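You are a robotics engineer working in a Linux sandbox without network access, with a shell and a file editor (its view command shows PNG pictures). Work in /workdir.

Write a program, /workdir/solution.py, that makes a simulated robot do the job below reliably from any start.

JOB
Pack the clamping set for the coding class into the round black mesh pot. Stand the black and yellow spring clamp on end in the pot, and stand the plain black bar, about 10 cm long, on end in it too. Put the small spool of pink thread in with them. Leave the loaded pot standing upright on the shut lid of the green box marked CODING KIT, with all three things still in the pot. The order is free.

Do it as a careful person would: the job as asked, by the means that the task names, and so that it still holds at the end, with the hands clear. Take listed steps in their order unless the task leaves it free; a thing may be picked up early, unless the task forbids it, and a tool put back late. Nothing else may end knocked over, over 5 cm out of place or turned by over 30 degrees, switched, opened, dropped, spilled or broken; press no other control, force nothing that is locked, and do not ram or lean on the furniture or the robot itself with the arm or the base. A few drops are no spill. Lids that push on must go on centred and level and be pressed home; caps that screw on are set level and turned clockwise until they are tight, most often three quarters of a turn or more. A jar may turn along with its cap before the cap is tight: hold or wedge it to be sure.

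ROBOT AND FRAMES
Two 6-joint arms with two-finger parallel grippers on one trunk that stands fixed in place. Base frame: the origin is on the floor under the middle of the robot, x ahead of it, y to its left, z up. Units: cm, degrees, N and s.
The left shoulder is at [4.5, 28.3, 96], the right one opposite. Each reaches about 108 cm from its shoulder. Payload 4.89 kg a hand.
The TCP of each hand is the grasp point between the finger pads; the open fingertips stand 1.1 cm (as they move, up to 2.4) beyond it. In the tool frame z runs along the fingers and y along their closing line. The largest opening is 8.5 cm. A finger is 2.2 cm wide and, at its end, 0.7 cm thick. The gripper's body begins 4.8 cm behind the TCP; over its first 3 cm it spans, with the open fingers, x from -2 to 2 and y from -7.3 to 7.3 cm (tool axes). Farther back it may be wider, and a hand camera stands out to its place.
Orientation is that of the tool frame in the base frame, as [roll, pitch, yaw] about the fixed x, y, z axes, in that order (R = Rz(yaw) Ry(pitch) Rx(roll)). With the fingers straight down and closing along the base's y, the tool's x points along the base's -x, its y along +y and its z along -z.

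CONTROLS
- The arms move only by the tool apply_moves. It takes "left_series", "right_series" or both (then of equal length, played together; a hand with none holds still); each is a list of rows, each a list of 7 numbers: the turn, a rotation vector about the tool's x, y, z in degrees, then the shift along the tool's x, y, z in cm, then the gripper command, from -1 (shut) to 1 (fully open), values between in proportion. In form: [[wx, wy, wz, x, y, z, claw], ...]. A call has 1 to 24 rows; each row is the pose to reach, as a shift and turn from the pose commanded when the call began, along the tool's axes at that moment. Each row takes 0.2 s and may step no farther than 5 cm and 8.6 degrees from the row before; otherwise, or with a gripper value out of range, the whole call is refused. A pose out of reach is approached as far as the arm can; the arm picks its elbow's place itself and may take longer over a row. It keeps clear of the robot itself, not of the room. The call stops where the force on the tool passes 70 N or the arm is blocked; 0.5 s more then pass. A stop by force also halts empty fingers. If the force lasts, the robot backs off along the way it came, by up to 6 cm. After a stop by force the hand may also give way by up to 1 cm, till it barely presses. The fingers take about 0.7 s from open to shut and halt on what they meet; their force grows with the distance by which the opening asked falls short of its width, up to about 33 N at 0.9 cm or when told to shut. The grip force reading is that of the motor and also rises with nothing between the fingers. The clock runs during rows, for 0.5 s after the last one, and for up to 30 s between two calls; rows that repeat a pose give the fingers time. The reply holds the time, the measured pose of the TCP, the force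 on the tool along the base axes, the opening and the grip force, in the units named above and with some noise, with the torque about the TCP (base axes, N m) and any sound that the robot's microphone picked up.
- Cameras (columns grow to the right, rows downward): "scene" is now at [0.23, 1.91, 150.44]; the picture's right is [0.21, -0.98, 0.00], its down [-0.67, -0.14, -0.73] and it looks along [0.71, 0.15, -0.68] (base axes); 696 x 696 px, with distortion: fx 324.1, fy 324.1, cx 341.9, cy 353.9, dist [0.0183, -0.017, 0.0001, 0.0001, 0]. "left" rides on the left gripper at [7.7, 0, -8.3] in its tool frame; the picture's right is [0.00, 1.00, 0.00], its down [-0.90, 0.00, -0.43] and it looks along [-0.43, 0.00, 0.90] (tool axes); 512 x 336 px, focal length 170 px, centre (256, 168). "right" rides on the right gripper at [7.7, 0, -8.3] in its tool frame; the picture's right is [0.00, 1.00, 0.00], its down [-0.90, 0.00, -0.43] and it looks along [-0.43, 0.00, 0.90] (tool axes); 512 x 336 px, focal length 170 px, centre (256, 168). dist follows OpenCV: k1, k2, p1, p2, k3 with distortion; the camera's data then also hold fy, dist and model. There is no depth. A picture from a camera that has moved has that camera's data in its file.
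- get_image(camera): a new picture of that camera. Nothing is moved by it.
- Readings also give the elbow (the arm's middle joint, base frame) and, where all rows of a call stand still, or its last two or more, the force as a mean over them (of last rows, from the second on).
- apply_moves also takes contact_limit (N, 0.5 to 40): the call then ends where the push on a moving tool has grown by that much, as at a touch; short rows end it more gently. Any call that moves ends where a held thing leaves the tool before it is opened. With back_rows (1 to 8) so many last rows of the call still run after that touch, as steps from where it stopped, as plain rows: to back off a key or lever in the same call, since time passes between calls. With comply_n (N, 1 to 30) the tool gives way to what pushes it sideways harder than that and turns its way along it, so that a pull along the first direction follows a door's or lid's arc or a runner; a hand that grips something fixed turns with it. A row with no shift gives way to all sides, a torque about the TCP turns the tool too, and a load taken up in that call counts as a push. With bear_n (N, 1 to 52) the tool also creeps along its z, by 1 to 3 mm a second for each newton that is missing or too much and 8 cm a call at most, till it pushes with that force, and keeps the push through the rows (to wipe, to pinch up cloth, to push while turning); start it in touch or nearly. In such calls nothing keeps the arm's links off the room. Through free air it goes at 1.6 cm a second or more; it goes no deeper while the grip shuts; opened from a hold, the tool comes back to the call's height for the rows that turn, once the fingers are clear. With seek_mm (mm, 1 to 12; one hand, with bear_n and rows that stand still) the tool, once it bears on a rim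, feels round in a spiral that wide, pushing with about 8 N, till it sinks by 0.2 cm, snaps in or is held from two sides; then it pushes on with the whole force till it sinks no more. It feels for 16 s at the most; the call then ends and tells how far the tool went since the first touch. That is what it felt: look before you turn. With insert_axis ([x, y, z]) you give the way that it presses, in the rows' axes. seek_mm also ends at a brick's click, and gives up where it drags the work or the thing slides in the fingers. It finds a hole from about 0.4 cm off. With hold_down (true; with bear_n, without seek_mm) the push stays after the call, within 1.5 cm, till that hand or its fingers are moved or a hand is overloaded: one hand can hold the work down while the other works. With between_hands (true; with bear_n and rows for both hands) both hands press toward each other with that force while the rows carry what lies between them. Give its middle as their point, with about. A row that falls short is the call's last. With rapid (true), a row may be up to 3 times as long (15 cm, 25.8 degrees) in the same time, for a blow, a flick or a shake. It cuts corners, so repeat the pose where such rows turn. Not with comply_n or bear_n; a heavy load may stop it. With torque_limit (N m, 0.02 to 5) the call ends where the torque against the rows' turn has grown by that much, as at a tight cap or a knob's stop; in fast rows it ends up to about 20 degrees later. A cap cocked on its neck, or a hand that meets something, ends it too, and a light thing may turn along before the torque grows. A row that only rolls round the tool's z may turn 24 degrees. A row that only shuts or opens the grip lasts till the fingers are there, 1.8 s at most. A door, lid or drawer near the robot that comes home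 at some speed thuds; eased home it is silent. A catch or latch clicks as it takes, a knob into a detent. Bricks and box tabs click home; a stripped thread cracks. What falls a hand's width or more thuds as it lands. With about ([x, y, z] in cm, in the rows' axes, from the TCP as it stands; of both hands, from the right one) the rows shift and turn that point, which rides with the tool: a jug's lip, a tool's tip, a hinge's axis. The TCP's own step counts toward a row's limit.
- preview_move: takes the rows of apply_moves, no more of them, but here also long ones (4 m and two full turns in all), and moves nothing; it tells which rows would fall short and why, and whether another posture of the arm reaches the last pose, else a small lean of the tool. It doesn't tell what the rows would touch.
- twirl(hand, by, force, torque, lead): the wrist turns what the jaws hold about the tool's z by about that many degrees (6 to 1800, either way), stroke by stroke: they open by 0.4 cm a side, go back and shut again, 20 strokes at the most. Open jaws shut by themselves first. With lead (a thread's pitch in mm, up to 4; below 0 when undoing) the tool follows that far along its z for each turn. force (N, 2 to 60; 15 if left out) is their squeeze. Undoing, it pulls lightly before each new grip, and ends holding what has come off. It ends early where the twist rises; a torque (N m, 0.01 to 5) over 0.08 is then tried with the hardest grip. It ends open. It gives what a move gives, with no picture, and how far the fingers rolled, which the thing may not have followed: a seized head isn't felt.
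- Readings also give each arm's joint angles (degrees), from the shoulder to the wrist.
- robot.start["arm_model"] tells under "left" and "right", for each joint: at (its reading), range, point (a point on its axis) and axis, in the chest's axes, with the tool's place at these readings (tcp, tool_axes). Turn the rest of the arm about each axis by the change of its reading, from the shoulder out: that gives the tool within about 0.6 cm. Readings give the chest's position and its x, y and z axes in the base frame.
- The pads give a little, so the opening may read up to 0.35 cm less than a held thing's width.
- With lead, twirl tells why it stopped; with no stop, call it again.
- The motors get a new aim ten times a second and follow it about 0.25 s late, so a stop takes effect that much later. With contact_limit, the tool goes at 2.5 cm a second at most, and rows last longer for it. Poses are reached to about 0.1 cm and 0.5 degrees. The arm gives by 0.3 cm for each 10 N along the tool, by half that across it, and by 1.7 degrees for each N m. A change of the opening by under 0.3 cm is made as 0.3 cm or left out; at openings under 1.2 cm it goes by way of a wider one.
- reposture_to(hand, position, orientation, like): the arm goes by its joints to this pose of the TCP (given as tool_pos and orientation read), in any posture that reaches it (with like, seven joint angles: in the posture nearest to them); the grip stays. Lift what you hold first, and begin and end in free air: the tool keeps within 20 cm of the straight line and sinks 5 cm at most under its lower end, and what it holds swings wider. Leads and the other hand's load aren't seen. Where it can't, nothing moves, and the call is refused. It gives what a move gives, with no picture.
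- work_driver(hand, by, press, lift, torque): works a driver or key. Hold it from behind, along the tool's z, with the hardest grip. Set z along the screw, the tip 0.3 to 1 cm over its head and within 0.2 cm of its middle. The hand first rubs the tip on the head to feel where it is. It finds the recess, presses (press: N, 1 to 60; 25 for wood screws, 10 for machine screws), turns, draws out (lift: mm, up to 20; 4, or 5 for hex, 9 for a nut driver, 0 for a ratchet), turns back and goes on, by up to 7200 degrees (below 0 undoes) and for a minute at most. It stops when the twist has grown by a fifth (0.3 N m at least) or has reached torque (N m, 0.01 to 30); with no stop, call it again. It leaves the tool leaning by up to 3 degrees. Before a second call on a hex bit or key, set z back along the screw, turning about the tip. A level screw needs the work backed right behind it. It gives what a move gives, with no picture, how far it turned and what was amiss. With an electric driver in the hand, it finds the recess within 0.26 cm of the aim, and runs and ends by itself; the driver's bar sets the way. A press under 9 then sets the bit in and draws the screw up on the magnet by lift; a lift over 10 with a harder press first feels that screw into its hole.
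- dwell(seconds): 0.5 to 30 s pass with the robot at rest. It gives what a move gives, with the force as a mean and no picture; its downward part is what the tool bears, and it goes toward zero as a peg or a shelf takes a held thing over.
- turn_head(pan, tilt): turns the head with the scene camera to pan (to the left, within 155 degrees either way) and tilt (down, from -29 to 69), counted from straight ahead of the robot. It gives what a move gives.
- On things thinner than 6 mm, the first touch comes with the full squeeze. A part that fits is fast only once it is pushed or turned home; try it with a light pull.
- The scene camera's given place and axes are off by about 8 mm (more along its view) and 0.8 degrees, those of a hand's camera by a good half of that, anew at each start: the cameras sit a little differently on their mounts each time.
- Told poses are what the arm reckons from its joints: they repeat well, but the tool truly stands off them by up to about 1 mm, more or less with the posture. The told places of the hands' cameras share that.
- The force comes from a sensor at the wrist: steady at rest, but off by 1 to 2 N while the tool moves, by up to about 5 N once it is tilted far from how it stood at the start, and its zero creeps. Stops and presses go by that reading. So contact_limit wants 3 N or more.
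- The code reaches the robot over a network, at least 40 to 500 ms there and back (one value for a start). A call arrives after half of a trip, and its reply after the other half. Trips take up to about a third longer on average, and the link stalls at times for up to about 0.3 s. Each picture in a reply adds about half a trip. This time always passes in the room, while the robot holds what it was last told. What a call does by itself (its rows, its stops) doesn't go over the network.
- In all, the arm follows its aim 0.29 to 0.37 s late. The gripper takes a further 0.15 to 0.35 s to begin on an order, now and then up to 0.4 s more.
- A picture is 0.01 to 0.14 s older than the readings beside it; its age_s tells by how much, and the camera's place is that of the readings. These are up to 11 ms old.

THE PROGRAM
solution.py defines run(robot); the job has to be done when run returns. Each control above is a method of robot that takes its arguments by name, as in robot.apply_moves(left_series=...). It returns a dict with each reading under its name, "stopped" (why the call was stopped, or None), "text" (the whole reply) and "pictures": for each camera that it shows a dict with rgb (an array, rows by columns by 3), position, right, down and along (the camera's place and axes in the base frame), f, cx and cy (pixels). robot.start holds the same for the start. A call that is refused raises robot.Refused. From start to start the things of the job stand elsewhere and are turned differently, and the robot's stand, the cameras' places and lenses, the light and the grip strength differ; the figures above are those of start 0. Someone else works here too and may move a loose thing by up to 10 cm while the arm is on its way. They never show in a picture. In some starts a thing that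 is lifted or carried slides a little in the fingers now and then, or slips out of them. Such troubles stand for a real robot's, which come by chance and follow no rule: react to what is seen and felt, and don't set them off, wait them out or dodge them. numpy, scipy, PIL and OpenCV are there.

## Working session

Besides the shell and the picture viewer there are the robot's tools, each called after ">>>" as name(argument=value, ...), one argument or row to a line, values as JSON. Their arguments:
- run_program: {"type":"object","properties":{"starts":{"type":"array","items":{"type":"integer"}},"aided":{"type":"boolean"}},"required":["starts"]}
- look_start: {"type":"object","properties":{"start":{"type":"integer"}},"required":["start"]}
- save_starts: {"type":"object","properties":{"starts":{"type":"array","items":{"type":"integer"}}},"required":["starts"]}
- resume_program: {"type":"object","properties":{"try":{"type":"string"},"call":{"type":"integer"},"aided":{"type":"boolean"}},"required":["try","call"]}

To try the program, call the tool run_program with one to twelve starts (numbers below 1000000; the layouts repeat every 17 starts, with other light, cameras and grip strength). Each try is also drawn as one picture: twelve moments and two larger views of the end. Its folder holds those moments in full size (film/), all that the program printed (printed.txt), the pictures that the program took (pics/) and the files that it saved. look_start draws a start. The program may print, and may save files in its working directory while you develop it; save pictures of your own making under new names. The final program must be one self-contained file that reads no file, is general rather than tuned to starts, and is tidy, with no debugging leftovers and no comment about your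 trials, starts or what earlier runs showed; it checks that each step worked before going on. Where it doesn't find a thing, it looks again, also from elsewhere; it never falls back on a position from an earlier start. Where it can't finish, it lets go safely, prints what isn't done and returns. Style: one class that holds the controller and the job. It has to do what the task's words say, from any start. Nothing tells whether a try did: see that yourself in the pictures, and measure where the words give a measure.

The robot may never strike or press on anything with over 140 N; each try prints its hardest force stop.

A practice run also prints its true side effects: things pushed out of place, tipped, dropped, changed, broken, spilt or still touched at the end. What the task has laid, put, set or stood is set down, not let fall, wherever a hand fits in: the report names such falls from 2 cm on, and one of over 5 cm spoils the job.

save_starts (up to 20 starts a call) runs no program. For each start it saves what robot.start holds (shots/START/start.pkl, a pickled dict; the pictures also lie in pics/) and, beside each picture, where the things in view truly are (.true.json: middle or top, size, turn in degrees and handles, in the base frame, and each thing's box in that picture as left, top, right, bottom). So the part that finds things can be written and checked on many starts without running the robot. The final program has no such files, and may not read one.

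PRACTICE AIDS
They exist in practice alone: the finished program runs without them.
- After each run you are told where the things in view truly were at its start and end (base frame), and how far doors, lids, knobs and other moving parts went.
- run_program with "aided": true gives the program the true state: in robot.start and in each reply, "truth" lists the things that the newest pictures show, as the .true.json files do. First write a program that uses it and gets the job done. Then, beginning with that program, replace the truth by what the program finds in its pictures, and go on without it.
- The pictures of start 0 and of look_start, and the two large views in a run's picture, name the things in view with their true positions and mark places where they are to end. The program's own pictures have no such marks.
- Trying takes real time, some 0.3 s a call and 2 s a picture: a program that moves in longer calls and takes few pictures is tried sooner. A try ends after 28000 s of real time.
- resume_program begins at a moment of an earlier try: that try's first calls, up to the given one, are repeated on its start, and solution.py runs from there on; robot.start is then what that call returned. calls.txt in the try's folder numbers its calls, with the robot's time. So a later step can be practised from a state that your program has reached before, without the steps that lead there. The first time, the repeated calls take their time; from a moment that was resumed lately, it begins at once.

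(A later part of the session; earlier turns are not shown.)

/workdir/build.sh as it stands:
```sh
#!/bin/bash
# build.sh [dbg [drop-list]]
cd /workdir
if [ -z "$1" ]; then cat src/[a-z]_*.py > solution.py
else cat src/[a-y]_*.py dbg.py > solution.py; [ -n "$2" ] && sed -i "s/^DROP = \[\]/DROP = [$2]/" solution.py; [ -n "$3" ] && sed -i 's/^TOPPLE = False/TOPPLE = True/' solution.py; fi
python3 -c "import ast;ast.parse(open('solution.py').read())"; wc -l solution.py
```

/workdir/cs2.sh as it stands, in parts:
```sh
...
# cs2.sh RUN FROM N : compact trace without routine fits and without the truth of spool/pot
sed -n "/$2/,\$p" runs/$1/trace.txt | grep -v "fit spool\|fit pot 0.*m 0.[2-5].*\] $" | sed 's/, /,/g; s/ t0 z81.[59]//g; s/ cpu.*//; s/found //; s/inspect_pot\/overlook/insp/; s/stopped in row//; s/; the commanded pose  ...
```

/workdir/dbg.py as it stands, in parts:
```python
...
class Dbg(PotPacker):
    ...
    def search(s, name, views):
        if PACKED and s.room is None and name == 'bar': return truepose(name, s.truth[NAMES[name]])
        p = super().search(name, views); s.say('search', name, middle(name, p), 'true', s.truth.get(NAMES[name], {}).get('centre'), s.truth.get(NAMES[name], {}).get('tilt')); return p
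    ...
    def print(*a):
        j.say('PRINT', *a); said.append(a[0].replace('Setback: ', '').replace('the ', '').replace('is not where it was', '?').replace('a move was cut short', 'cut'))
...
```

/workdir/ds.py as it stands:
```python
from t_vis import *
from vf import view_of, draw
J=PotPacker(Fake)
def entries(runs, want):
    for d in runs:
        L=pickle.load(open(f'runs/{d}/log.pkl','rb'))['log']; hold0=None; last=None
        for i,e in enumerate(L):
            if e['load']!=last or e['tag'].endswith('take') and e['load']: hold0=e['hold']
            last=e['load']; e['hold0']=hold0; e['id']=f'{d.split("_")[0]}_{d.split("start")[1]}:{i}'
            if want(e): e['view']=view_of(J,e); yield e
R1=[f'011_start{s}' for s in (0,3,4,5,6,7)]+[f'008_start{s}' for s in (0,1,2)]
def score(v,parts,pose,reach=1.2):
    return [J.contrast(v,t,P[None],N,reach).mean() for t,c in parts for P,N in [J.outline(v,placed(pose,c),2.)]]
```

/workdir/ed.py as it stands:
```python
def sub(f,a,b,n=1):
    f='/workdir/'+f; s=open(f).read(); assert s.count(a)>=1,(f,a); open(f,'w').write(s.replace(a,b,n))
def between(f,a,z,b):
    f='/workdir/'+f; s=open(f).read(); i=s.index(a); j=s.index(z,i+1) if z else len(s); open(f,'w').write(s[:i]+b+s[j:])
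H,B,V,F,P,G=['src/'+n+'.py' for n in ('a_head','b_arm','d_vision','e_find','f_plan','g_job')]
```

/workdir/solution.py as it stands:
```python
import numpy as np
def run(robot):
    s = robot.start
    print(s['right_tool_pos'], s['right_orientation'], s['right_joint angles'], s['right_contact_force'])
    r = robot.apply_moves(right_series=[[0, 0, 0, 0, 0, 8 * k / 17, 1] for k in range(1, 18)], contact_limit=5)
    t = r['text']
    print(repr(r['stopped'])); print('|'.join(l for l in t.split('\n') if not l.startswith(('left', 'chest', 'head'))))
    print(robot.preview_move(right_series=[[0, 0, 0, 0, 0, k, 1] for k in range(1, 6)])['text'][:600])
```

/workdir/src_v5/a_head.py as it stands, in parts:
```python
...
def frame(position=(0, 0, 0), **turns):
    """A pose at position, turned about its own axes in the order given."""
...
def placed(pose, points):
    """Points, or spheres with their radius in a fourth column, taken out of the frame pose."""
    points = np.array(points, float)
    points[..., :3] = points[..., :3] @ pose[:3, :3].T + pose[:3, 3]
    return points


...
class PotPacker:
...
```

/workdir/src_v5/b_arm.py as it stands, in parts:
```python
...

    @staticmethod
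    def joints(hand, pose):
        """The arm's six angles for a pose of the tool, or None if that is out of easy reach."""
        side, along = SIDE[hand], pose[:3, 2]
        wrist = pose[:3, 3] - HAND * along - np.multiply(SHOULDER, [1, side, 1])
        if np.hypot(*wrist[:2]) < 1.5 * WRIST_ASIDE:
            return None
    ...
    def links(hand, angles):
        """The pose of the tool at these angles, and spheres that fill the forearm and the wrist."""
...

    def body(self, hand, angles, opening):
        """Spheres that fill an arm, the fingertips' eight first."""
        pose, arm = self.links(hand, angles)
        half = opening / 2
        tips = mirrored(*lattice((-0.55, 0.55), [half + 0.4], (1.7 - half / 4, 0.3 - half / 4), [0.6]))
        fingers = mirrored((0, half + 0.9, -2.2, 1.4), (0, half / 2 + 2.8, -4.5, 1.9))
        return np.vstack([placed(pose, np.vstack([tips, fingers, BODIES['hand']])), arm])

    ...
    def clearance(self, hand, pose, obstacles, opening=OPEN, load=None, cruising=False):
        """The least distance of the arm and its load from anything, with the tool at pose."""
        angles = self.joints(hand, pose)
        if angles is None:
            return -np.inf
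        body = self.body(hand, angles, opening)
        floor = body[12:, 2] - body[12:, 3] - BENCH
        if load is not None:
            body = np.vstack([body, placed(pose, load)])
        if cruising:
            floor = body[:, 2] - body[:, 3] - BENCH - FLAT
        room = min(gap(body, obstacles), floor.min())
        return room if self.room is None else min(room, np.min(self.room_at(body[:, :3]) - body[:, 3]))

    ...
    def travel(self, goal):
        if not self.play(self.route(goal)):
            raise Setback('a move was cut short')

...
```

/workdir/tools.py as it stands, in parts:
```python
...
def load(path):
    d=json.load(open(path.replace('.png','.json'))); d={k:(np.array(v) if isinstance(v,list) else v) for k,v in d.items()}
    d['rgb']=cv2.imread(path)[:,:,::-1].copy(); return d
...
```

```bash
cd /workdir && ./build.sh >/dev/null; cat > t_self.py <<'EOF'
from ds import *
import glob
np.set_printoptions(suppress=True,linewidth=150,precision=1)
def selfgap(hand,a):
    pose,arm=J.links(hand,a); h=placed(pose,BODIES['hand']); D=cdist(h[:,:3],arm[:6,:3])-h[:,3:]-arm[:6,3]
    D2=cdist(arm[7:,:3],arm[:6,:3])-arm[7:,3:]-arm[:6,3]
    return D.min(), np.unravel_index(D.argmin(),D.shape), D2.min()
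print(selfgap('right',np.array([37.6, 45.3, 78.6, 133.2, 147.4, 78.9])))
R=[]
for d in sorted(glob.glob('runs/0[234]*/log.pkl')):
    for i,e in enumerate(pickle.load(open(d,'rb'))['log']):
        a=J.joints(e['hand'],e['aim'])
        if a is not None: g=selfgap(e['hand'],a); R.append((g[0],d[5:-8],i,e['tag'][-20:],e['hand'],a,tuple(map(int,g[1])),round(g[2],1)))
R.sort(key=lambda r:r[0]); print(len(R))
for r in R[:22]: print(round(r[0],1),*r[1:])
EOF
python3 t_self.py; for r in 025_start54:705.1 030_start62:776.6; do grep -B3 "${r#*:}   STOP" runs/${r%:*}/trace.txt | cut -c1-60; done
```

```text
(np.float64(2.4017347694040634), (np.int64(1), np.int64(0)), np.float64(3.448431643551963))
7272
-0.7 030_start62 75 insert left [ 44.6  61.5  41.1  16.1 159.1 164.8] (4, 0) 3.4
-0.5 030_start62 74 insert/present left [ 46.7  49.   49.7  11.5 157.1 165.4] (4, 1) 3.4
-0.5 030_start62 51 insert/present left [ 47.1  48.6  50.2  12.  156.4 165.4] (4, 1) 3.4
0.8 030_start47 80 insert/present left [ 40.7  35.9  67.   74.5 147.1 138.7] (4, 0) 3.4
0.8 030_start47 81 insert left [ 37.9  48.   59.2  77.  146.8 142.3] (4, 0) 3.4
0.9 030_start62 49 insert/present left [ 44.7  47.1  46.8  27.8 146.3 146.4] (4, 0) 3.4
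1.1 024_start46 46 make_room/take right [ 38.7  54.2  47.8  88.7 138.7 -72.6] (2, 0) 3.4
1.2 022_start40 49 take right [ 25.   20.2  95.   94.4 129.7 -59.3] (2, 0) 3.4
1.2 026_start51 24 take right [ 47.1  39.4  66.7  85.3 129.7 -59.3] (2, 0) 3.4
1.2 024_start51 24 take right [ 47.1  39.8  67.5  86.5 129.7 -59.3] (2, 0) 3.4
1.2 025_start51 37 take right [ 47.1  39.   65.8  84.  129.7 -59.3] (2, 0) 3.4
1.2 033_start74 26 take right [ 25.1  20.1  95.2  94.5 129.7 -59.4] (2, 0) 3.4
1.2 024_start57 26 take right [ 25.3  20.2  95.   94.6 129.8 -59.5] (2, 0) 3.4
1.2 029_start59 37 take right [ 40.1  42.9  60.6  83.2 129.9 -59.9] (2, 0) 3.4
1.2 027_start68 24 take right [ 46.3  39.9  67.4  87.2 130.  -60.3] (2, 0) 3.4
1.2 032_start68 24 take right [ 46.3  39.9  67.4  87.2 130.  -60.3] (2, 0) 3.4
1.2 029_start59 24 take right [ 40.1  43.1  61.9  85.  130.1 -60.6] (2, 0) 3.4
1.2 033_start76 25 take right [ 37.3  46.   70.   96.2 130.1 -60.7] (2, 0) 3.4
1.2 022_start40 47 take right [ 31.5  23.4  91.7  92.6 128.8 -56.5] (2, 0) 3.4
1.2 022_start42 45 take right [ 37.3  46.   70.2  96.5 130.2 -61.1] (2, 0) 3.4
1.2 032_start68 25 take right [ 43.3  43.   75.6  99.1 130.2 -61.1] (2, 0) 3.4
1.2 027_start68 25 take right [ 43.3  43.   75.7  99.1 130.2 -61.1] (2, 0) 3.4
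 697.0   fit pot 0/2 found [0.56, 0.51, 0.6] m 0.29 moved [2
 700.1 PIC 62 shelve/take spool:[47.4, -6.5, 84.0] t0 z81.9 
 700.1   fit pot 0/2 found [0.53, 0.82, 0.69] m 0.37 moved [
 705.1   STOP right  short [-1.61, 1.06, 0.98] F [-1.5, 0.0,
 770.7   fit pot 0/2 found [0.46, 0.64, 0.63] m 0.29 moved [
 773.4 PIC 84 shelve/take spool:[59.1, 8.1, 83.3] t90 z81.7 
 773.4   fit pot 0/2 found [0.5, 0.73, 0.61] m 0.31 moved [0
 776.6   STOP left  short [-4.61, -4.02, 3.84] F [-0.5, -0.8
```

```bash
cd /workdir && cat src/[a-y]_*.py > solution.py && cat >> solution.py <<'EOF'

def run(robot):
    import pickle, re
    j = PotPacker(robot); out = []
    j.use('right')
    a0 = np.array([15., 5, 75, 90, 90, 0]); j.travel(j.links('right', a0)[0])
    for claw in (1, -1):
        for j4 in range(-50, 261, 20):
            for j6 in range(-165, 166, 30) if claw == 1 else (-75, 75):
                for end in (170, 10):
                    mid = np.array([15., 5, 75, j4, 90, j6]); last = mid.copy(); last[4] = end
                    A = np.vstack([np.linspace(a0, mid, 9)[1:], np.linspace(mid, last, 17)[1:]])
                    steps = np.linalg.inv(j.aim['right']) @ np.array([j.links('right', a)[0] for a in A])
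                    rows = np.c_[Rotation.from_matrix(steps[:, :3, :3]).as_rotvec(degrees=True), steps[:, :3, 3], np.full(24, claw)]
                    try: t = robot.preview_move(right_series=rows.tolist())['text']
                    except robot.Refused as e: t = 'REF ' + str(e)
                    out.append((claw, j4, j6, end, A, t))
    pickle.dump(out, open('self.pkl', 'wb'))
EOF
```

```text
(no output)
```

>>> run_program(
  starts=[0],
  aided=true,
)

```text
start 0: the program ran to its end; ended at 174 s after 450 calls; force stops 0; side effects: none; picture: runs/042_start0/film.png
truly, at the start (base frame, cm): thread spool middle [53.9, 17.3, 83.6], turned -173.0 degrees; pen pot middle [68.0, 9.0, 86.4], turned 110.0 degrees; spring clamp middle [51.9, 29.7, 82.7], turned -121.0 degrees; black spacer bar middle [58.9, -5.3, 82.4], turned -159.0 degrees; kit box middle [92.0, 11.3, 103.4], turned -91.0 degrees
truly, at the end (base frame, cm): thread spool middle [53.9, 17.3, 83.6], turned -173.0 degrees; pen pot middle [68.0, 9.0, 86.4], turned 110.0 degrees; spring clamp middle [51.9, 29.7, 82.7], turned -121.0 degrees; black spacer bar middle [58.9, -5.3, 82.4], turned -159.0 degrees; kit box middle [92.0, 11.3, 103.4], turned -91.0 degrees; motor pack box middle [68.6, -35.4, 88.0], turned -51.0 degrees
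```

```bash
cd /workdir && cat > t_self2.py <<'EOF'
import pickle,re,collections,glob
O=pickle.load(open(sorted(glob.glob('runs/*/self.pkl'))[-1],'rb'))
print(collections.Counter(re.sub(r'[-\d.,]+ ?','',o[-1])[:130] for o in O).most_common(8))
for claw in (1,-1):
  for end in (170,10):
    print('claw',claw,'end',end)
    for j4 in range(-50,261,20):
        s=''
        for o in O:
            if o[:2]==(claw,j4) and o[3]==end:
                m=re.search(r'\(row (\d+): ([^;]*)',o[-1])
                s+='    .' if not m else ' %3d%s'%(o[4][int(m[1])-1][4],'b' if 'body' in m[2] else '?')
        if claw==1 or end==170: print('%4d'%j4,s)
EOF
python3 t_self2.py
```

```text
[('every row is in reach', 229), ("right hand would fall short: row (row : the arm would meet the robot's body; short by cm and degrees; no clear posture reaches the", 131), ('right hand would fall short: row (row : joint at its end (is at the shoulder); short by cm and degrees; another posture of the arm', 58), ("right hand would fall short: row (row : the arm would meet the robot's body; short by cm and degrees; another posture of the arm r", 22), ('right hand would fall short: row (row : joint at its end (is at the shoulder); short by cm and degrees; no clear posture reaches t', 6), ("right hand would fall short: row (row : the arm can't take that pose from this posture; short by cm and degrees; another posture o", 1), ("right hand would fall short: row (row : the arm can't take that pose from this posture; short by cm and degrees; no clear posture ", 1)]
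claw 1 end 170
 -50  100? 110? 120b 110b 105b 105b 110b 120b 120b 110b 105b 105b
 -30   95b 105b 110b 105b 105b  95b  95b 105b 110b 105b 105b  95b
 -10  105? 100b 110b 115b 120b 125b 105b 100b 110b 115b 120b 125b
  10  110? 135b 135b 145b 160b    .    . 135b 135b 145b 160b    .
  30  120? 155b 150b 160b    .    .    . 150b 150b 160b    .    .
  50  130? 155b 155b 165b    .    .    . 155b 155b 165b    .    .
  70  165b 150b 155b 165b    .    .    . 150b 155b 165b    .    .
  90     . 150b 150b 165b    .    .    . 150b 150b 165b    .    .
 110     . 150b 150b 160b    .    .    . 150b 150b 160b    . 165?
 130     . 150b 150b 160b    .    .    . 150b 150b 160b    . 130?
 150     . 150b 150b 160b    .    .    . 150b 150b 160b 165? 120?
 170     . 150b 150b 160b    .    .    . 150b 150b 160b 145? 110?
 190     . 150b 150b 160b    .    .    . 150b 150b 160? 130? 105?
 210  165b 155b 155b 165b    .    . 165b 155b 155b 140? 120? 100?
 230  155b 155b 155b 165b    . 170b 155b 155b 145? 125? 110? 100?
 250  150b 150b 155b 165b 165b 155b 150b 140? 120? 110? 100?  95?
claw 1 end 10
 -50     .    .    .    .    .    .    .    .  35?  55?  70?  80b
 -30     .    .    .    .    .    .    .    .  15?  40?  60?  80b
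 -10     .    .    .    .    .    .    .    .    .  20?  50?  75?
  10     .    .    .    .    .    .    .    .    .    .  35?  70?
  30     .    .    .    .    .    .    .    .    .    .  15?  60?
  50     .    .    .    .    .    .    .    .    .    .    .  50?
  70     .    .    .    .    .    .    .    .    .    .    .  15?
  90     .    .    .    .    .    .    .    .    .    .    .    .
 110   15?    .    .    .    .    .    .    .    .    .    .    .
 130   50?    .    .    .    .    .    .    .    .    .    .    .
 150   60?  15?    .    .    .    .    .    .    .    .    .    .
 170   70?  35?    .    .    .    .    .    .    .    .    .    .
 190   75b  50?  20?    .    .    .    .    .    .    .    .    .
 210   80b  60b  40?  15?    .    .    .    .    .    .    .    .
 230   80?  70b  55?  35?    .    .    .    .    .    .    .    .
 250   85?  80?  70b  60?  40?    .    .    .    .    .    .    .
claw -1 end 170
 -50  110b 120b
 -30  105b 110b
 -10  115b 110b
  10  145b 135b
  30  160b 150b
  50  165b 155b
  70  165b 155b
  90  165b 150b
 110  160b 150b
 130  160b 150b
 150  160b 150b
 170  160b 150b
 190  160b 150b
 210  165b 155b
 230  165b 145?
 250  165b 120?
claw -1 end 10
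```

```bash
cd /workdir && cat > t_self3.py <<'EOF'
from ds import *
import re,glob
O=pickle.load(open(sorted(glob.glob('runs/*/self.pkl'))[-1],'rb'))
free,blk=[],[]
for o in O:
    if o[0]!=1 or o[3]!=170: continue
    m=re.search(r'\(row (\d+): ([^;]*)',o[-1]); k=int(m[1])-1 if m else 24
    if m and 'body' not in m[2]: k-=1
    free+=list(o[4][max(k-3,0):k])
    if m and 'body' in m[2] and 'no clear' in o[-1]: blk.append(o[4][k])
blk.append(np.array([37.6, 45.3, 78.6, 133.2, 148, 78.9]))
def loc(A): return np.array([placed(np.linalg.inv(p),a[:6,:3]) for p,a in (J.links('right',x) for x in A)])
Fr,Bl=loc(free),loc(blk); print(len(Fr),len(Bl))
res=[]
for Y in np.arange(3,12,1.):
  for Z in np.arange(-16,3,1.):
    d=lambda P:np.min([np.linalg.norm(P-[0,s*Y,Z],axis=2).min(1) for s in(1,-1)],0)
    f,b=d(Fr),d(Bl); t=np.percentile(b,97); res.append(((f<t).sum(),Y,Z,round(t,1),round(b.max(),1),round(b[-1],1)))
for r in sorted(res)[:8]: print(r)
_,Y,Z,t,*_=sorted(res)[0]
d=lambda P:np.min([np.linalg.norm(P-[0,s*Y,Z],axis=2).min(1) for s in(1,-1)],0)
np.set_printoptions(suppress=True,precision=1)
for i in np.argsort(-d(Bl))[:6]: print(blk[i][3:],d(Bl)[i].round(1))
hg=lambda A:np.array([gap(placed(p,BODIES['hand']),a[:6]) for p,a in (J.links('right',x) for x in A)])
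print('model gap at free',np.percentile(hg(free),[0,1,5,50]))
EOF
python3 t_self3.py
```

```text
576 104
(np.int64(94), np.float64(4.0), np.float64(-8.0), np.float64(9.5), np.float64(10.0), np.float64(10.0))
(np.int64(95), np.float64(5.0), np.float64(-7.0), np.float64(9.3), np.float64(9.9), np.float64(9.9))
(np.int64(96), np.float64(5.0), np.float64(-8.0), np.float64(9.2), np.float64(9.9), np.float64(9.3))
(np.int64(98), np.float64(6.0), np.float64(-7.0), np.float64(8.9), np.float64(9.5), np.float64(9.3))
(np.int64(106), np.float64(6.0), np.float64(-6.0), np.float64(9.4), np.float64(9.9), np.float64(9.9))
(np.int64(108), np.float64(7.0), np.float64(-6.0), np.float64(9.1), np.float64(9.5), np.float64(9.5))
(np.int64(110), np.float64(5.0), np.float64(-6.0), np.float64(10.0), np.float64(10.5), np.float64(10.5))
(np.int64(119), np.float64(6.0), np.float64(-5.0), np.float64(10.1), np.float64(10.7), np.float64(10.7))
[133.2 148.   78.9] 10.0
[-30. 105. -75.] 9.5
[-30. 105. 105.] 9.5
[190. 150.  75.] 9.5
[ 150.  150. -105.] 9.5
[110. 150.  75.] 9.5
model gap at free [-5.7 -5.3 -4.6  1.2]
```

```bash
cd /workdir && cat > e1.py <<'EOF'
from ed import *
f=[x for x in (H,B) if 'def body(self' in open(x).read()][0]
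sub(f,"    def body(self, hand, angles, opening):",'''    @staticmethod
    def wrist_room(bend, swing, roll):
        """About how far the gripper is from its own forearm, which it meets if the wrist swings too far."""
        return 0.4 * (min(205 - 60 * abs(np.sin(np.radians(roll + 25))), max(95, 115 + 1.5 * bend)) - swing)

    def body(self, hand, angles, opening):''')
sub(f,"room = min(gap(body, obstacles), floor.min())","room = min(gap(body, obstacles), floor.min(), self.wrist_room(*angles[3:]))")
EOF
python3 e1.py; cat > t_self.py <<'EOF'
from ds import *
import glob
np.set_printoptions(suppress=True,linewidth=150,precision=1)
for r,i,short in (('025_start54',62,2.2),('030_start62',84,7.2),('033_start80',68,6.0)):
    e=pickle.load(open(f'runs/{r}/log.pkl','rb'))['log'][i]; a=J.joints(e['hand'],e['aim']@frame([0,0,8-short])); print(r,e['hand'],a,J.wrist_room(*a[3:]))
R=[]
for d in sorted(glob.glob('runs/0[234]*/log.pkl')):
    for i,e in enumerate(pickle.load(open(d,'rb'))['log']):
        a=J.joints(e['hand'],e['aim'])
        if a is not None: R.append((J.wrist_room(*a[3:]),d[5:-8],i,e['tag'][-20:],e['hand'],a))
R.sort(key=lambda r:r[0]); print(len(R),sum(r[0]<3 for r in R),sum(r[0]<0 for r in R))
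for r in R[:12]: print(round(r[0],1),*r[1:])
EOF
python3 t_self.py
```

```text
025_start54 right [ 50.2  29.  113.7 149.5 147.7  82. ] -0.05476785055459459
030_start62 left [ 43.6  32.5 101.8 142.  147.7  80.9] -0.15279734517905583
033_start80 right [ 44.   36.   96.7 140.8 147.6  80.4] -0.1897773211272579
7272 45 23
-10.0 030_start62 74 insert/present left [ 46.7  49.   49.7  11.5 157.1 165.4]
-9.3 030_start62 51 insert/present left [ 47.1  48.6  50.2  12.  156.4 165.4]
-8.0 030_start62 75 insert left [ 44.6  61.5  41.1  16.1 159.1 164.8]
-2.0 024_start52 29 insert right [ 36.9  46.4  81.7 140.1 151.2  77. ]
-1.8 024_start52 28 insert/present right [ 36.8  30.9  89.9 132.8 150.9  77. ]
-1.8 026_start52 29 insert right [ 36.9  46.3  81.7 139.8 150.9  77.2]
-1.8 026_start52 28 insert/present right [ 36.8  31.   89.7 132.5 150.9  77.3]
-0.7 030_start62 41 insert/present left [ 42.3  21.7  96.5 137.4 148.   53.4]
-0.5 021_start4 111 insert/present left [ 36.5  13.2 115.4 164.4 146.3  63.1]
-0.4 025_start52 92 shelve/take right [ 45.2  34.3  83.2 128.7 147.3  76.8]
-0.4 025_start52 84 shelve/take right [ 45.3  34.9  83.8 129.5 147.4  77.3]
-0.4 025_start52 90 shelve/take right [ 45.2  35.3  82.9 128.3 147.4  78. ]
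```

```bash
cd /workdir && python3 - <<'EOF'
from ed import *
f=[x for x in (H,B) if 'def body(self' in open(x).read()][0]
sub(f,"min(205 - 60","min(203 - 60")
EOF
./build.sh dbg
```

```text
1511 solution.py
```

>>> run_program(
  starts=[94,95,96,97,98,99,100,101,102,103,104,105],
  aided=true,
)

```text
start 94: the program ran to its end; ended at 462 s after 249 calls; force stops 0; side effects: none; picture: runs/043_start94/film.png
truly, at the start (base frame, cm): thread spool middle [47.5, -24.5, 83.6], turned -24.0 degrees; pen pot middle [50.0, 7.7, 86.4], turned -157.0 degrees; spring clamp middle [48.7, 40.7, 82.7], turned 42.0 degrees; black spacer bar middle [60.5, -5.2, 82.4], turned 132.0 degrees; kit box middle [87.0, 11.3, 103.4], turned -91.0 degrees; spray bottle trigger middle [79.0, 27.7, 104.0], turned to -0.0 degrees (shut 0.0, open 20.0)
truly, at the end (base frame, cm): thread spool middle [86.9, 9.7, 109.2], turned -78.0 degrees; pen pot middle [85.4, 11.2, 111.6], turned -164.0 degrees; spring clamp middle [85.5, 9.1, 114.6], turned -180.0 degrees; black spacer bar middle [87.7, 12.6, 112.1], turned 33.0 degrees; kit box middle [87.0, 11.2, 103.4], turned -91.0 degrees; lamp pouch middle [40.6, -45.2, 82.3], turned -48.0 degrees; fan pouch middle [47.0, -57.1, 83.6], turned -60.0 degrees; beeper pouch middle [46.6, -49.8, 82.2], turned -30.0 degrees; dial pouch middle [47.0, -59.1, 82.2], turned -52.0 degrees; light sensor pouch middle [44.9, -37.0, 82.2], turned -119.0 degrees
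truly, parts that move: spray bottle trigger turns from 0 (shut) to 20 (open) degrees: -0 at the start, -0 to -0 on the way, -0 at the end; science class set lid turns from 0 (shut) to 130 (open) degrees: -0 at the start, -0 to -0 on the way, -0 at the end; coding kit lid turns from 0 (shut) to 130 (open) degrees: -0 at the start, -0 to -0 on the way, -0 at the end; first circuits lid turns from 0 (shut) to 130 (open) degrees: -0 at the start, -0 to -0 on the way, -0 at the end; motors kit lid turns from 0 (shut) to 130 (open) degrees: -0 at the start, -0 to -0 on the way, -0 at the end; middle window handle turns from 0 (shut) to 110 (open) degrees: -0 at the start, -0 to -0 on the way, -0 at the end
cut. bar ?. cut. Done.

start 95: the program ran to its end; ended at 307 s after 150 calls; force stops 0; side effects: none; picture: runs/043_start95/film.png
truly, at the start (base frame, cm): thread spool middle [65.3, -6.2, 83.6], turned 98.0 degrees; pen pot middle [61.2, 14.9, 86.4], turned -138.0 degrees; spring clamp middle [70.8, 42.7, 82.7], turned -82.0 degrees; black spacer bar middle [53.2, -21.4, 82.4], turned 29.0 degrees; kit box middle [97.0, 11.3, 103.4], turned -91.0 degrees
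truly, at the end (base frame, cm): thread spool middle [97.2, 9.3, 109.2], turned 55.0 degrees; pen pot middle [95.5, 10.6, 111.6], turned -138.0 degrees; spring clamp middle [96.0, 8.5, 114.6], turned -172.0 degrees; black spacer bar middle [97.1, 12.0, 112.1], turned -48.0 degrees; kit box middle [97.0, 11.3, 103.4], turned -91.0 degrees; lamp pouch middle [50.6, -45.2, 82.3], turned -48.0 degrees
truly, parts that move: spray bottle trigger turns from 0 (shut) to 20 (open) degrees: -0 at the start, -0 to -0 on the way, -0 at the end; science class set lid turns from 0 (shut) to 130 (open) degrees: -0 at the start, -0 to -0 on the way, -0 at the end; coding kit lid turns from 0 (shut) to 130 (open) degrees: -0 at the start, -0 to -0 on the way, -0 at the end; first circuits lid turns from 0 (shut) to 130 (open) degrees: -0 at the start, -0 to -0 on the way, -0 at the end; motors kit lid turns from 0 (shut) to 130 (open) degrees: -0 at the start, -0 to -0 on the way, -0 at the end; middle window handle turns from 0 (shut) to 110 (open) degrees: -0 at the start, -0 to -0 on the way, -0 at the end
Done.

start 96: the program ran to its end; ended at 707 s after 379 calls; force stops 0; side effects: pen pot tipped; pen pot was dropped, not set down; pen pot was let fall 25 cm into its place; picture: runs/043_start96/film.png
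truly, at the start (base frame, cm): thread spool middle [46.9, -17.0, 83.6], turned 158.0 degrees; pen pot middle [59.3, 2.7, 86.4], turned 99.0 degrees; spring clamp middle [59.1, 25.6, 82.7], turned 166.0 degrees; black spacer bar middle [69.3, -18.6, 82.4], turned 104.0 degrees; kit box middle [92.0, 6.3, 103.4], turned -91.0 degrees
truly, at the end (base frame, cm): thread spool middle [73.6, -1.9, 83.2], turned 93.0 degrees; pen pot middle [72.7, -1.5, 85.4], turned -84.0 degrees; spring clamp middle [63.4, 21.5, 82.7], turned 31.0 degrees; black spacer bar middle [79.7, -2.0, 88.6], turned 32.0 degrees; kit box middle [92.1, 6.4, 103.4], turned -91.0 degrees; lamp pouch middle [45.6, -50.2, 82.3], turned -48.0 degrees
truly, parts that move: spray bottle trigger turns from 0 (shut) to 20 (open) degrees: -0 at the start, -0 to -0 on the way, -0 at the end; science class set lid turns from 0 (shut) to 130 (open) degrees: -0 at the start, -0 to -0 on the way, -0 at the end; coding kit lid turns from 0 (shut) to 130 (open) degrees: -0 at the start, -0 to -0 on the way, -0 at the end; first circuits lid turns from 0 (shut) to 130 (open) degrees: -0 at the start, -0 to -0 on the way, -0 at the end; motors kit lid turns from 0 (shut) to 130 (open) degrees: -0 at the start, -0 to -0 on the way, -0 at the end; middle window handle turns from 0 (shut) to 110 (open) degrees: -0 at the start, -0 to -0 on the way, -0 at the end
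pot has slipped out. pot ?.x24 Not done: clamp is not in pot; pot does not stand on lid.

start 97: the program ran to its end; ended at 519 s after 306 calls; force stops 0; side effects: none; picture: runs/043_start97/film.png
truly, at the start (base frame, cm): thread spool middle [72.9, -2.1, 83.6], turned 133.0 degrees; pen pot middle [58.0, -6.3, 86.4], turned 145.0 degrees; spring clamp middle [58.6, 14.6, 82.7], turned 39.0 degrees; black spacer bar middle [77.4, -18.2, 82.4], turned -158.0 degrees; kit box middle [97.0, 1.3, 103.4], turned -91.0 degrees
truly, at the end (base frame, cm): thread spool middle [60.7, -4.6, 83.3], turned -176.0 degrees; pen pot middle [62.0, -4.9, 86.4], turned 106.0 degrees; spring clamp middle [60.2, -4.3, 89.6], turned 47.0 degrees; black spacer bar middle [62.4, -7.3, 87.0], turned -6.0 degrees; kit box middle [97.0, 1.3, 103.4], turned -91.0 degrees; spray bottle middle [87.7, 21.1, 95.0], turned 110.0 degrees; first circuits lid middle [92.0, -5.6, 87.7], turned to -0.0 degrees (shut 0.0, open 130.0); science class set lid middle [95.1, -1.5, 100.3], turned to -0.0 degrees (shut 0.0, open 130.0); kit box middle [95.2, -1.5, 97.1], turned -92.0 degrees; kit box middle [92.0, -5.6, 84.5], turned -86.0 degrees; motors kit lid middle [96.0, -4.8, 94.0], turned to -0.0 degrees (shut 0.0, open 130.0); coding kit lid middle [97.0, 1.3, 106.6], turned to -0.0 degrees (shut 0.0, open 130.0); kit box middle [96.0, -4.8, 90.8], turned -90.0 degrees; flat carton middle [78.0, -16.0, 62.2], turned -92.0 degrees
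truly, parts that move: science class set lid turns from 0 (shut) to 130 (open) degrees: -0 at the start, -0 to -0 on the way, -0 at the end; first circuits lid turns from 0 (shut) to 130 (open) degrees: -0 at the start, -0 to -0 on the way, -0 at the end; coding kit lid turns from 0 (shut) to 130 (open) degrees: -0 at the start, -0 to -0 on the way, -0 at the end; motors kit lid turns from 0 (shut) to 130 (open) degrees: -0 at the start, -0 to -0 on the way, -0 at the end; spray bottle trigger turns from 0 (shut) to 20 (open) degrees: -0 at the start, -0 to -0 on the way, -0 at the end
rake bar 3.5
rake bar 3.4
cut.x2 there is no way for pot.x21 cut. Not done: pot does not stand on lid.

start 98: the program ran to its end; ended at 357 s after 180 calls; force stops 0; side effects: none; picture: runs/043_start98/film.png
truly, at the start (base frame, cm): thread spool middle [49.7, 6.9, 83.6], turned -152.0 degrees; pen pot middle [69.7, 5.1, 86.4], turned 6.0 degrees; spring clamp middle [57.7, 24.9, 82.7], turned -121.0 degrees; black spacer bar middle [68.5, -20.1, 82.4], turned 55.0 degrees; kit box middle [92.0, 6.3, 103.4], turned -91.0 degrees
truly, at the end (base frame, cm): thread spool middle [91.9, 4.3, 109.2], turned 159.0 degrees; pen pot middle [90.5, 5.7, 111.6], turned 23.0 degrees; spring clamp middle [90.5, 3.5, 114.6], turned 178.0 degrees; black spacer bar middle [92.7, 6.9, 112.1], turned -56.0 degrees; kit box middle [92.0, 6.3, 103.4], turned -91.0 degrees; lamp pouch middle [45.6, -50.2, 82.3], turned -48.0 degrees
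truly, parts that move: spray bottle trigger turns from 0 (shut) to 20 (open) degrees: -0 at the start, -0 to -0 on the way, -0 at the end; science class set lid turns from 0 (shut) to 130 (open) degrees: -0 at the start, -0 to -0 on the way, -0 at the end; coding kit lid turns from 0 (shut) to 130 (open) degrees: -0 at the start, -0 to -0 on the way, -0 at the end; motors kit lid turns from 0 (shut) to 130 (open) degrees: -0 at the start, -0 to -0 on the way, -0 at the end; first circuits lid turns from 0 (shut) to 130 (open) degrees: -0 at the start, -0 to -0 on the way, -0 at the end; middle window handle turns from 0 (shut) to 110 (open) degrees: -0 at the start, -0 to -0 on the way, -0 at the end
spool ?. Done.

start 99: the program ran to its end; ended at 404 s after 205 calls; force stops 0; side effects: none; picture: runs/043_start99/film.png
truly, at the start (base frame, cm): thread spool middle [70.7, -2.0, 83.6], turned -1.0 degrees; pen pot middle [60.3, 3.3, 86.4], turned -27.0 degrees; spring clamp middle [57.5, 38.4, 82.7], turned 10.0 degrees; black spacer bar middle [72.5, -14.2, 82.4], turned -132.0 degrees; kit box middle [97.0, 1.3, 103.4], turned -91.0 degrees
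truly, at the end (base frame, cm): thread spool middle [96.8, -1.1, 109.2], turned 145.0 degrees; pen pot middle [95.2, 0.2, 111.6], turned -26.0 degrees; spring clamp middle [95.5, -2.0, 114.6], turned -177.0 degrees; black spacer bar middle [97.0, 1.5, 112.1], turned 132.0 degrees; kit box middle [97.0, 1.3, 103.4], turned -91.0 degrees; lamp pouch middle [50.6, -55.2, 82.3], turned -48.0 degrees
truly, parts that move: spray bottle trigger turns from 0 (shut) to 20 (open) degrees: -0 at the start, -0 to -0 on the way, -0 at the end; science class set lid turns from 0 (shut) to 130 (open) degrees: -0 at the start, -0 to -0 on the way, -0 at the end; coding kit lid turns from 0 (shut) to 130 (open) degrees: -0 at the start, -0 to -0 on the way, -0 at the end; first circuits lid turns from 0 (shut) to 130 (open) degrees: -0 at the start, -0 to -0 on the way, -0 at the end; motors kit lid turns from 0 (shut) to 130 (open) degrees: -0 at the start, -0 to -0 on the way, -0 at the end; middle window handle turns from 0 (shut) to 110 (open) degrees: -0 at the start, -0 to -0 on the way, -0 at the end
spool ?. Done.

start 100: the program ran to its end; ended at 371 s after 184 calls; force stops 0; side effects: none; picture: runs/043_start100/film.png
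truly, at the start (base frame, cm): thread spool middle [75.6, 9.6, 83.6], turned 40.0 degrees; pen pot middle [73.5, -5.1, 86.4], turned 175.0 degrees; spring clamp middle [68.1, 23.4, 82.7], turned -9.0 degrees; black spacer bar middle [56.9, -4.7, 82.4], turned -99.0 degrees; kit box middle [97.0, 6.3, 103.4], turned -91.0 degrees
truly, at the end (base frame, cm): thread spool middle [95.9, 7.3, 109.2], turned 96.0 degrees; pen pot middle [95.3, 5.4, 111.6], turned -144.0 degrees; spring clamp middle [95.3, 2.9, 114.7], turned -153.0 degrees; black spacer bar middle [97.7, 5.2, 112.1], turned 84.0 degrees; kit box middle [97.0, 6.3, 103.4], turned -91.0 degrees; lamp pouch middle [50.6, -50.2, 82.3], turned -48.0 degrees
truly, parts that move: science class set lid turns from 0 (shut) to 130 (open) degrees: -0 at the start, -0 to -0 on the way, -0 at the end; motors kit lid turns from 0 (shut) to 130 (open) degrees: -0 at the start, -0 to -0 on the way, -0 at the end; coding kit lid turns from 0 (shut) to 130 (open) degrees: -0 at the start, -0 to -0 on the way, -0 at the end; first circuits lid turns from 0 (shut) to 130 (open) degrees: -0 at the start, -0 to -0 on the way, -0 at the end; spray bottle trigger turns from 0 (shut) to 20 (open) degrees: -0 at the start, -0 to -0 on the way, -0 at the end; middle window handle turns from 0 (shut) to 110 (open) degrees: -0 at the start, -0 to -0 on the way, -0 at the end
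bar ?. Done.

start 101: the program ran to its end; ended at 336 s after 153 calls; force stops 0; side effects: none; picture: runs/043_start101/film.png
truly, at the start (base frame, cm): thread spool middle [53.9, -11.6, 83.6], turned -42.0 degrees; pen pot middle [59.8, -2.5, 86.4], turned -73.0 degrees; spring clamp middle [49.3, 33.6, 82.7], turned -159.0 degrees; black spacer bar middle [63.5, -15.8, 82.4], turned 87.0 degrees; kit box middle [87.0, 1.3, 103.4], turned -91.0 degrees
truly, at the end (base frame, cm): thread spool middle [87.7, -0.4, 109.2], turned -91.0 degrees; pen pot middle [85.7, 0.5, 111.6], turned -74.0 degrees; spring clamp middle [86.6, -1.5, 114.6], turned -162.0 degrees; black spacer bar middle [87.3, 2.4, 112.1], turned -34.0 degrees; kit box middle [87.0, 1.3, 103.4], turned -91.0 degrees; lamp pouch middle [40.6, -55.2, 82.3], turned -48.0 degrees; light sensor pouch middle [44.9, -47.0, 82.2], turned -119.0 degrees; beeper pouch middle [46.6, -59.7, 82.2], turned -30.0 degrees; fan pouch middle [47.0, -67.1, 83.6], turned -60.0 degrees
truly, parts that move: spray bottle trigger turns from 0 (shut) to 20 (open) degrees: -0 at the start, -0 to -0 on the way, -0 at the end; science class set lid turns from 0 (shut) to 130 (open) degrees: -0 at the start, -0 to -0 on the way, -0 at the end; coding kit lid turns from 0 (shut) to 130 (open) degrees: -0 at the start, -0 to -0 on the way, -0 at the end; motors kit lid turns from 0 (shut) to 130 (open) degrees: -0 at the start, -0 to -0 on the way, -0 at the end; first circuits lid turns from 0 (shut) to 130 (open) degrees: -0 at the start, -0 to -0 on the way, -0 at the end; middle window handle turns from 0 (shut) to 110 (open) degrees: -0 at the start, -0 to -0 on the way, -0 at the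 end
Done.

start 102: the program ran to its end; ended at 337 s after 185 calls; force stops 0; side effects: none; picture: runs/043_start102/film.png
truly, at the start (base frame, cm): thread spool middle [53.9, 17.3, 83.6], turned -173.0 degrees; pen pot middle [68.0, 9.0, 86.4], turned 110.0 degrees; spring clamp middle [51.9, 29.7, 82.7], turned -121.0 degrees; black spacer bar middle [58.9, -5.3, 82.4], turned -159.0 degrees; kit box middle [92.0, 11.3, 103.4], turned -91.0 degrees; spray bottle trigger middle [84.0, 27.7, 104.0], turned to -0.0 degrees (shut 0.0, open 20.0)
truly, at the end (base frame, cm): thread spool middle [92.3, 9.4, 109.2], turned 141.0 degrees; pen pot middle [90.6, 10.9, 111.6], turned 106.0 degrees; spring clamp middle [91.0, 8.8, 114.6], turned -174.0 degrees; black spacer bar middle [92.5, 12.4, 112.1], turned 132.0 degrees; kit box middle [92.0, 11.3, 103.4], turned -91.0 degrees; lamp pouch middle [45.6, -45.2, 82.3], turned -48.0 degrees; fan pouch middle [52.0, -57.1, 83.6], turned -60.0 degrees
truly, parts that move: spray bottle trigger turns from 0 (shut) to 20 (open) degrees: -0 at the start, -0 to -0 on the way, -0 at the end; science class set lid turns from 0 (shut) to 130 (open) degrees: -0 at the start, -0 to -0 on the way, -0 at the end; coding kit lid turns from 0 (shut) to 130 (open) degrees: -0 at the start, -0 to -0 on the way, -0 at the end; motors kit lid turns from 0 (shut) to 130 (open) degrees: -0 at the start, -0 to -0 on the way, -0 at the end; first circuits lid turns from 0 (shut) to 130 (open) degrees: -0 at the start, -0 to -0 on the way, -0 at the end; middle window handle turns from 0 (shut) to 110 (open) degrees: -0 at the start, -0 to -0 on the way, -0 at the end
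cut. Done.

start 103: the program ran to its end; ended at 330 s after 186 calls; force stops 0; side effects: none; picture: runs/043_start103/film.png
truly, at the start (base frame, cm): thread spool middle [52.0, -18.7, 83.6], turned -100.0 degrees; pen pot middle [69.4, -3.4, 86.4], turned 159.0 degrees; spring clamp middle [59.9, 44.8, 82.7], turned -74.0 degrees; black spacer bar middle [65.5, -20.0, 82.4], turned -149.0 degrees; kit box middle [92.0, 1.3, 103.4], turned -91.0 degrees
truly, at the end (base frame, cm): thread spool middle [92.3, -0.4, 109.2], turned -132.0 degrees; pen pot middle [90.5, 0.8, 111.6], turned 180.0 degrees; spring clamp middle [89.2, -1.4, 114.7], turned 172.0 degrees; black spacer bar middle [92.2, 2.1, 112.1], turned -52.0 degrees; kit box middle [92.0, 1.3, 103.4], turned -91.0 degrees; lamp pouch middle [45.6, -55.2, 82.3], turned -48.0 degrees; light sensor pouch middle [49.9, -47.0, 82.2], turned -119.0 degrees
truly, parts that move: spray bottle trigger turns from 0 (shut) to 20 (open) degrees: -0 at the start, -0 to -0 on the way, -0 at the end; science class set lid turns from 0 (shut) to 130 (open) degrees: -0 at the start, -0 to -0 on the way, -0 at the end; coding kit lid turns from 0 (shut) to 130 (open) degrees: -0 at the start, -0 to -0 on the way, -0 at the end; motors kit lid turns from 0 (shut) to 130 (open) degrees: -0 at the start, -0 to -0 on the way, -0 at the end; first circuits lid turns from 0 (shut) to 130 (open) degrees: -0 at the start, -0 to -0 on the way, -0 at the end; middle window handle turns from 0 (shut) to 110 (open) degrees: -0 at the start, -0 to -0 on the way, -0 at the end
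cut. Done.

start 104: the program ran to its end; ended at 267 s after 150 calls; force stops 0; side effects: none; picture: runs/043_start104/film.png
truly, at the start (base frame, cm): thread spool middle [72.5, 15.7, 83.6], turned 120.0 degrees; pen pot middle [66.8, 3.2, 86.4], turned -1.0 degrees; spring clamp middle [62.8, 49.6, 82.7], turned -129.0 degrees; black spacer bar middle [65.7, -8.3, 82.4], turned 15.0 degrees; kit box middle [97.0, 6.3, 103.4], turned -91.0 degrees
truly, at the end (base frame, cm): thread spool middle [97.1, 4.4, 109.2], turned 85.0 degrees; pen pot middle [95.5, 5.9, 111.6], turned -8.0 degrees; spring clamp middle [95.5, 3.6, 114.6], turned 180.0 degrees; black spacer bar middle [97.4, 7.1, 112.1], turned 131.0 degrees; kit box middle [97.0, 6.3, 103.4], turned -91.0 degrees; lamp pouch middle [50.6, -50.2, 82.3], turned -48.0 degrees
truly, parts that move: science class set lid turns from 0 (shut) to 130 (open) degrees: -0 at the start, -0 to -0 on the way, -0 at the end; coding kit lid turns from 0 (shut) to 130 (open) degrees: -0 at the start, -0 to -0 on the way, -0 at the end; spray bottle trigger turns from 0 (shut) to 20 (open) degrees: -0 at the start, -0 to -0 on the way, -0 at the end; motors kit lid turns from 0 (shut) to 130 (open) degrees: -0 at the start, -0 to -0 on the way, -0 at the end; first circuits lid turns from 0 (shut) to 130 (open) degrees: -0 at the start, -0 to -0 on the way, -0 at the end; middle window handle turns from 0 (shut) to 110 (open) degrees: -0 at the start, -0 to -0 on the way, -0 at the end
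Done.

start 105: the program ran to its end; ended at 336 s after 182 calls; force stops 0; side effects: none; picture: runs/043_start105/film.png
truly, at the start (base frame, cm): thread spool middle [58.3, -13.4, 83.6], turned 70.0 degrees; pen pot middle [53.8, -6.2, 86.4], turned 177.0 degrees; spring clamp middle [57.2, 17.7, 82.7], turned -102.0 degrees; black spacer bar middle [53.9, -21.1, 82.4], turned -106.0 degrees; kit box middle [92.0, 1.3, 103.4], turned -91.0 degrees
truly, at the end (base frame, cm): thread spool middle [92.1, 0.2, 109.2], turned -73.0 degrees; pen pot middle [90.5, 1.7, 111.6], turned 174.0 degrees; spring clamp middle [90.6, -0.5, 114.6], turned 178.0 degrees; black spacer bar middle [92.6, 2.9, 112.1], turned 124.0 degrees; kit box middle [92.0, 1.3, 103.4], turned -91.0 degrees; lamp pouch middle [45.6, -55.2, 82.3], turned -48.0 degrees; light sensor pouch middle [49.9, -47.0, 82.2], turned -119.0 degrees
truly, parts that move: spray bottle trigger turns from 0 (shut) to 20 (open) degrees: -0 at the start, -0 to -0 on the way, -0 at the end; science class set lid turns from 0 (shut) to 130 (open) degrees: -0 at the start, -0 to -0 on the way, -0 at the end; first circuits lid turns from 0 (shut) to 130 (open) degrees: -0 at the start, -0 to -0 on the way, -0 at the end; coding kit lid turns from 0 (shut) to 130 (open) degrees: -0 at the start, -0 to -0 on the way, -0 at the end; motors kit lid turns from 0 (shut) to 130 (open) degrees: -0 at the start, -0 to -0 on the way, -0 at the end; middle window handle turns from 0 (shut) to 110 (open) degrees: -0 at the start, -0 to -0 on the way, -0 at the end
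clamp ?. Done.
```

```bash
cd /workdir && grep -E "STOP|PRINT|plan|search|PIC" runs/043_start97/trace.txt | grep -v "sweep" | sed 's/, /,/g; s/spool:.*z81.[59]//; s/ cpu.*//; s/stopped in row//; s/; the commanded pose is now the measured one//' | cut -c1-150 | uniq -f1 | sed -n 12,75p
```

```text
  84.4   STOP right  7 (right hand): the held thing left the tool short [-0.14,-0.17,-0.06] F [0.0,0.7,-1.1] op 0.0 z 98.55 heard: thud
  84.4 PRINT Setback: a move was cut short.
  91.0 PIC 22 inspect_pot/overlook pot:[58.0,-6.3,86.4] t0 z81.5
  91.0 plan bar right tilt 54.0 slot -33.0
  98.1 PIC 23 take 
 100.4 PIC 24 take 
 110.6   STOP right  10 (right hand): the held thing left the tool short [-0.04,0.03,0.04] F [-0.2,0.8,-3.7] op 0.0 z 98.38
 110.6 PRINT Setback: a move was cut short.
 119.1 PIC 25 inspect_pot/overlook 
 138.4 search bar [77.0,-17.5,82.4] true [77.4,-18.3,82.4] 0
 143.4 PIC 35 seek/overlook 
 143.4 plan bar None
 145.2 PIC 36 make_room/overlook 
 145.2 PRINT rake bar 3.45 right [75.77,-16.15,85.87] [0.53,0.22,-0.82] [-0.76,-0.31,-0.57] [-7.39,-3.06,0.0]
 161.1   STOP right touch short [-0.01,-0.03,1.0] F [-0.8,0.7,0.4] op 0.0 z 85.87
 166.1 PRINT bear True [0.0,0.02,-0.02] [-1.2,1.0,-0.2]
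 172.8 PIC 37 inspect_pot/overlook 
 192.3 search bar [77.0,-18.0,82.4] true [77.5,-18.3,82.4] 0
 197.3 PIC 47 seek/overlook 
 197.3 plan bar None
 199.2 PIC 48 make_room/overlook 
 199.2 PRINT rake bar 3.43 right [75.85,-16.12,85.87] [0.53,0.21,-0.82] [-0.76,-0.31,-0.57] [-7.39,-3.06,0.0]
 215.0   STOP right touch short [-0.04,-0.01,0.99] F [-1.4,0.6,1.1] op 0.0 z 85.86
 220.0 PRINT bear True [0.05,0.06,0.04] [-0.7,0.8,-0.1]
 226.9 PIC 49 inspect_pot/overlook 
 246.2 search bar [76.5,-18.0,82.4] true [76.9,-18.5,82.4] 0
 251.0 PIC 59 seek/overlook 
 251.0 plan bar None
 252.8 PIC 60 make_room/overlook 
 258.6 PIC 61 make_room/take 
 260.8 PIC 62 make_room/take 
 270.8 PIC 63 make_room/take  bar:[76.9,-18.4,96.3] t0 z95.4
 282.9 PIC 64 put_aside  bar:[66.1,-19.9,90.7] t4 z89.4
 292.1   STOP right touch short [0.09,0.05,2.59] F [0.9,-1.7,3.5] op 1.6 z 84.45
 298.8 PIC 65 inspect_pot/overlook 
 298.8 plan bar right tilt 46.0 slot -43.0
 305.4 PIC 66 take 
 307.7 PIC 67 take 
 317.8 PIC 68 take  bar:[66.2,-20.2,96.4] t0 z95.5
 324.2 PIC 69 inspect_pot/overlook  bar:[59.7,2.6,100.6] t54 z96.0
 326.2 plan bar right tilt 43.87 slot -43.0
 331.1 PIC 70 insert/present  bar:[55.4,-11.9,98.3] t88 z93.2
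 346.1   STOP right touch short [0.0,-0.03,1.31] F [-0.6,1.0,-2.2] op 1.6 z 91.86
 346.1 PIC 71 insert 
 353.3 PIC 72 inspect_pot/overlook 
 353.3 plan clamp left tilt 56.36 slot -80.0
 365.9 PIC 73 take 
 368.3 PIC 74 take 
 377.7 PIC 75 take  clamp:[58.6,14.9,96.7] t2 z95.3
 388.6 PIC 76 inspect_pot/overlook  clamp:[57.9,-15.5,99.9] t44 z93.7
 390.6 plan clamp left tilt 57.01 slot -80.0
 397.3 PIC 77 insert/present  clamp:[61.5,-6.1,101.6] t82 z93.9
 409.8   STOP left touch short [0.0,-0.07,1.56] F [0.5,-1.1,-2.1] op 1.41 z 98.91
 415.6   STOP left touch short [-0.0,0.05,0.38] F [0.3,-0.7,-3.7] op 1.41 z 97.82
 422.3   STOP left touch short [0.03,-0.06,2.28] F [0.0,-0.4,-2.3] op 1.41 z 97.28
 428.7   STOP left touch short [-0.04,0.11,2.1] F [0.5,-0.8,-1.1] op 1.41 z 97.05
 428.7 PIC 78 insert  clamp:[56.9,-5.4,90.2] t79 z82.6
 440.8 PIC 79 inspect_pot/overlook  clamp:[56.9,-5.6,90.0] t76 z82.3
 455.0 PIC 80 shelve/take_pot/take  clamp:[56.9,-5.6,90.0] t76 z82.3
 457.8 PIC 81 shelve/take_pot/take  clamp:[56.9,-5.6,90.0] t76 z82.3
 469.8 PIC 82 shelve/take_pot/take spool:[57.4,-5.9,97.3] t90 z95.7 pot:[58.6,-5.4,100.4] t0 z95.5 bar:[60.5,-6.8,101.0] t87 z95.9 clamp:[57.0,-5.9,10
 474.1 PRINT Setback: there is no way for the pot.
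 504.2 PIC 83 unload/put_aside spool:[60.7,-4.8,97.0] t91 z95.4 pot:[62.0,-5.1,100.2] t1 z95.1 bar:[62.5,-7.4,100.8] t87 z95.7 clamp:[60.2,-4.3,103.3]
 512.3   STOP right touch short [-0.02,0.04,2.83] F [0.3,0.0,-4.1] op 7.71 z 89.53
```

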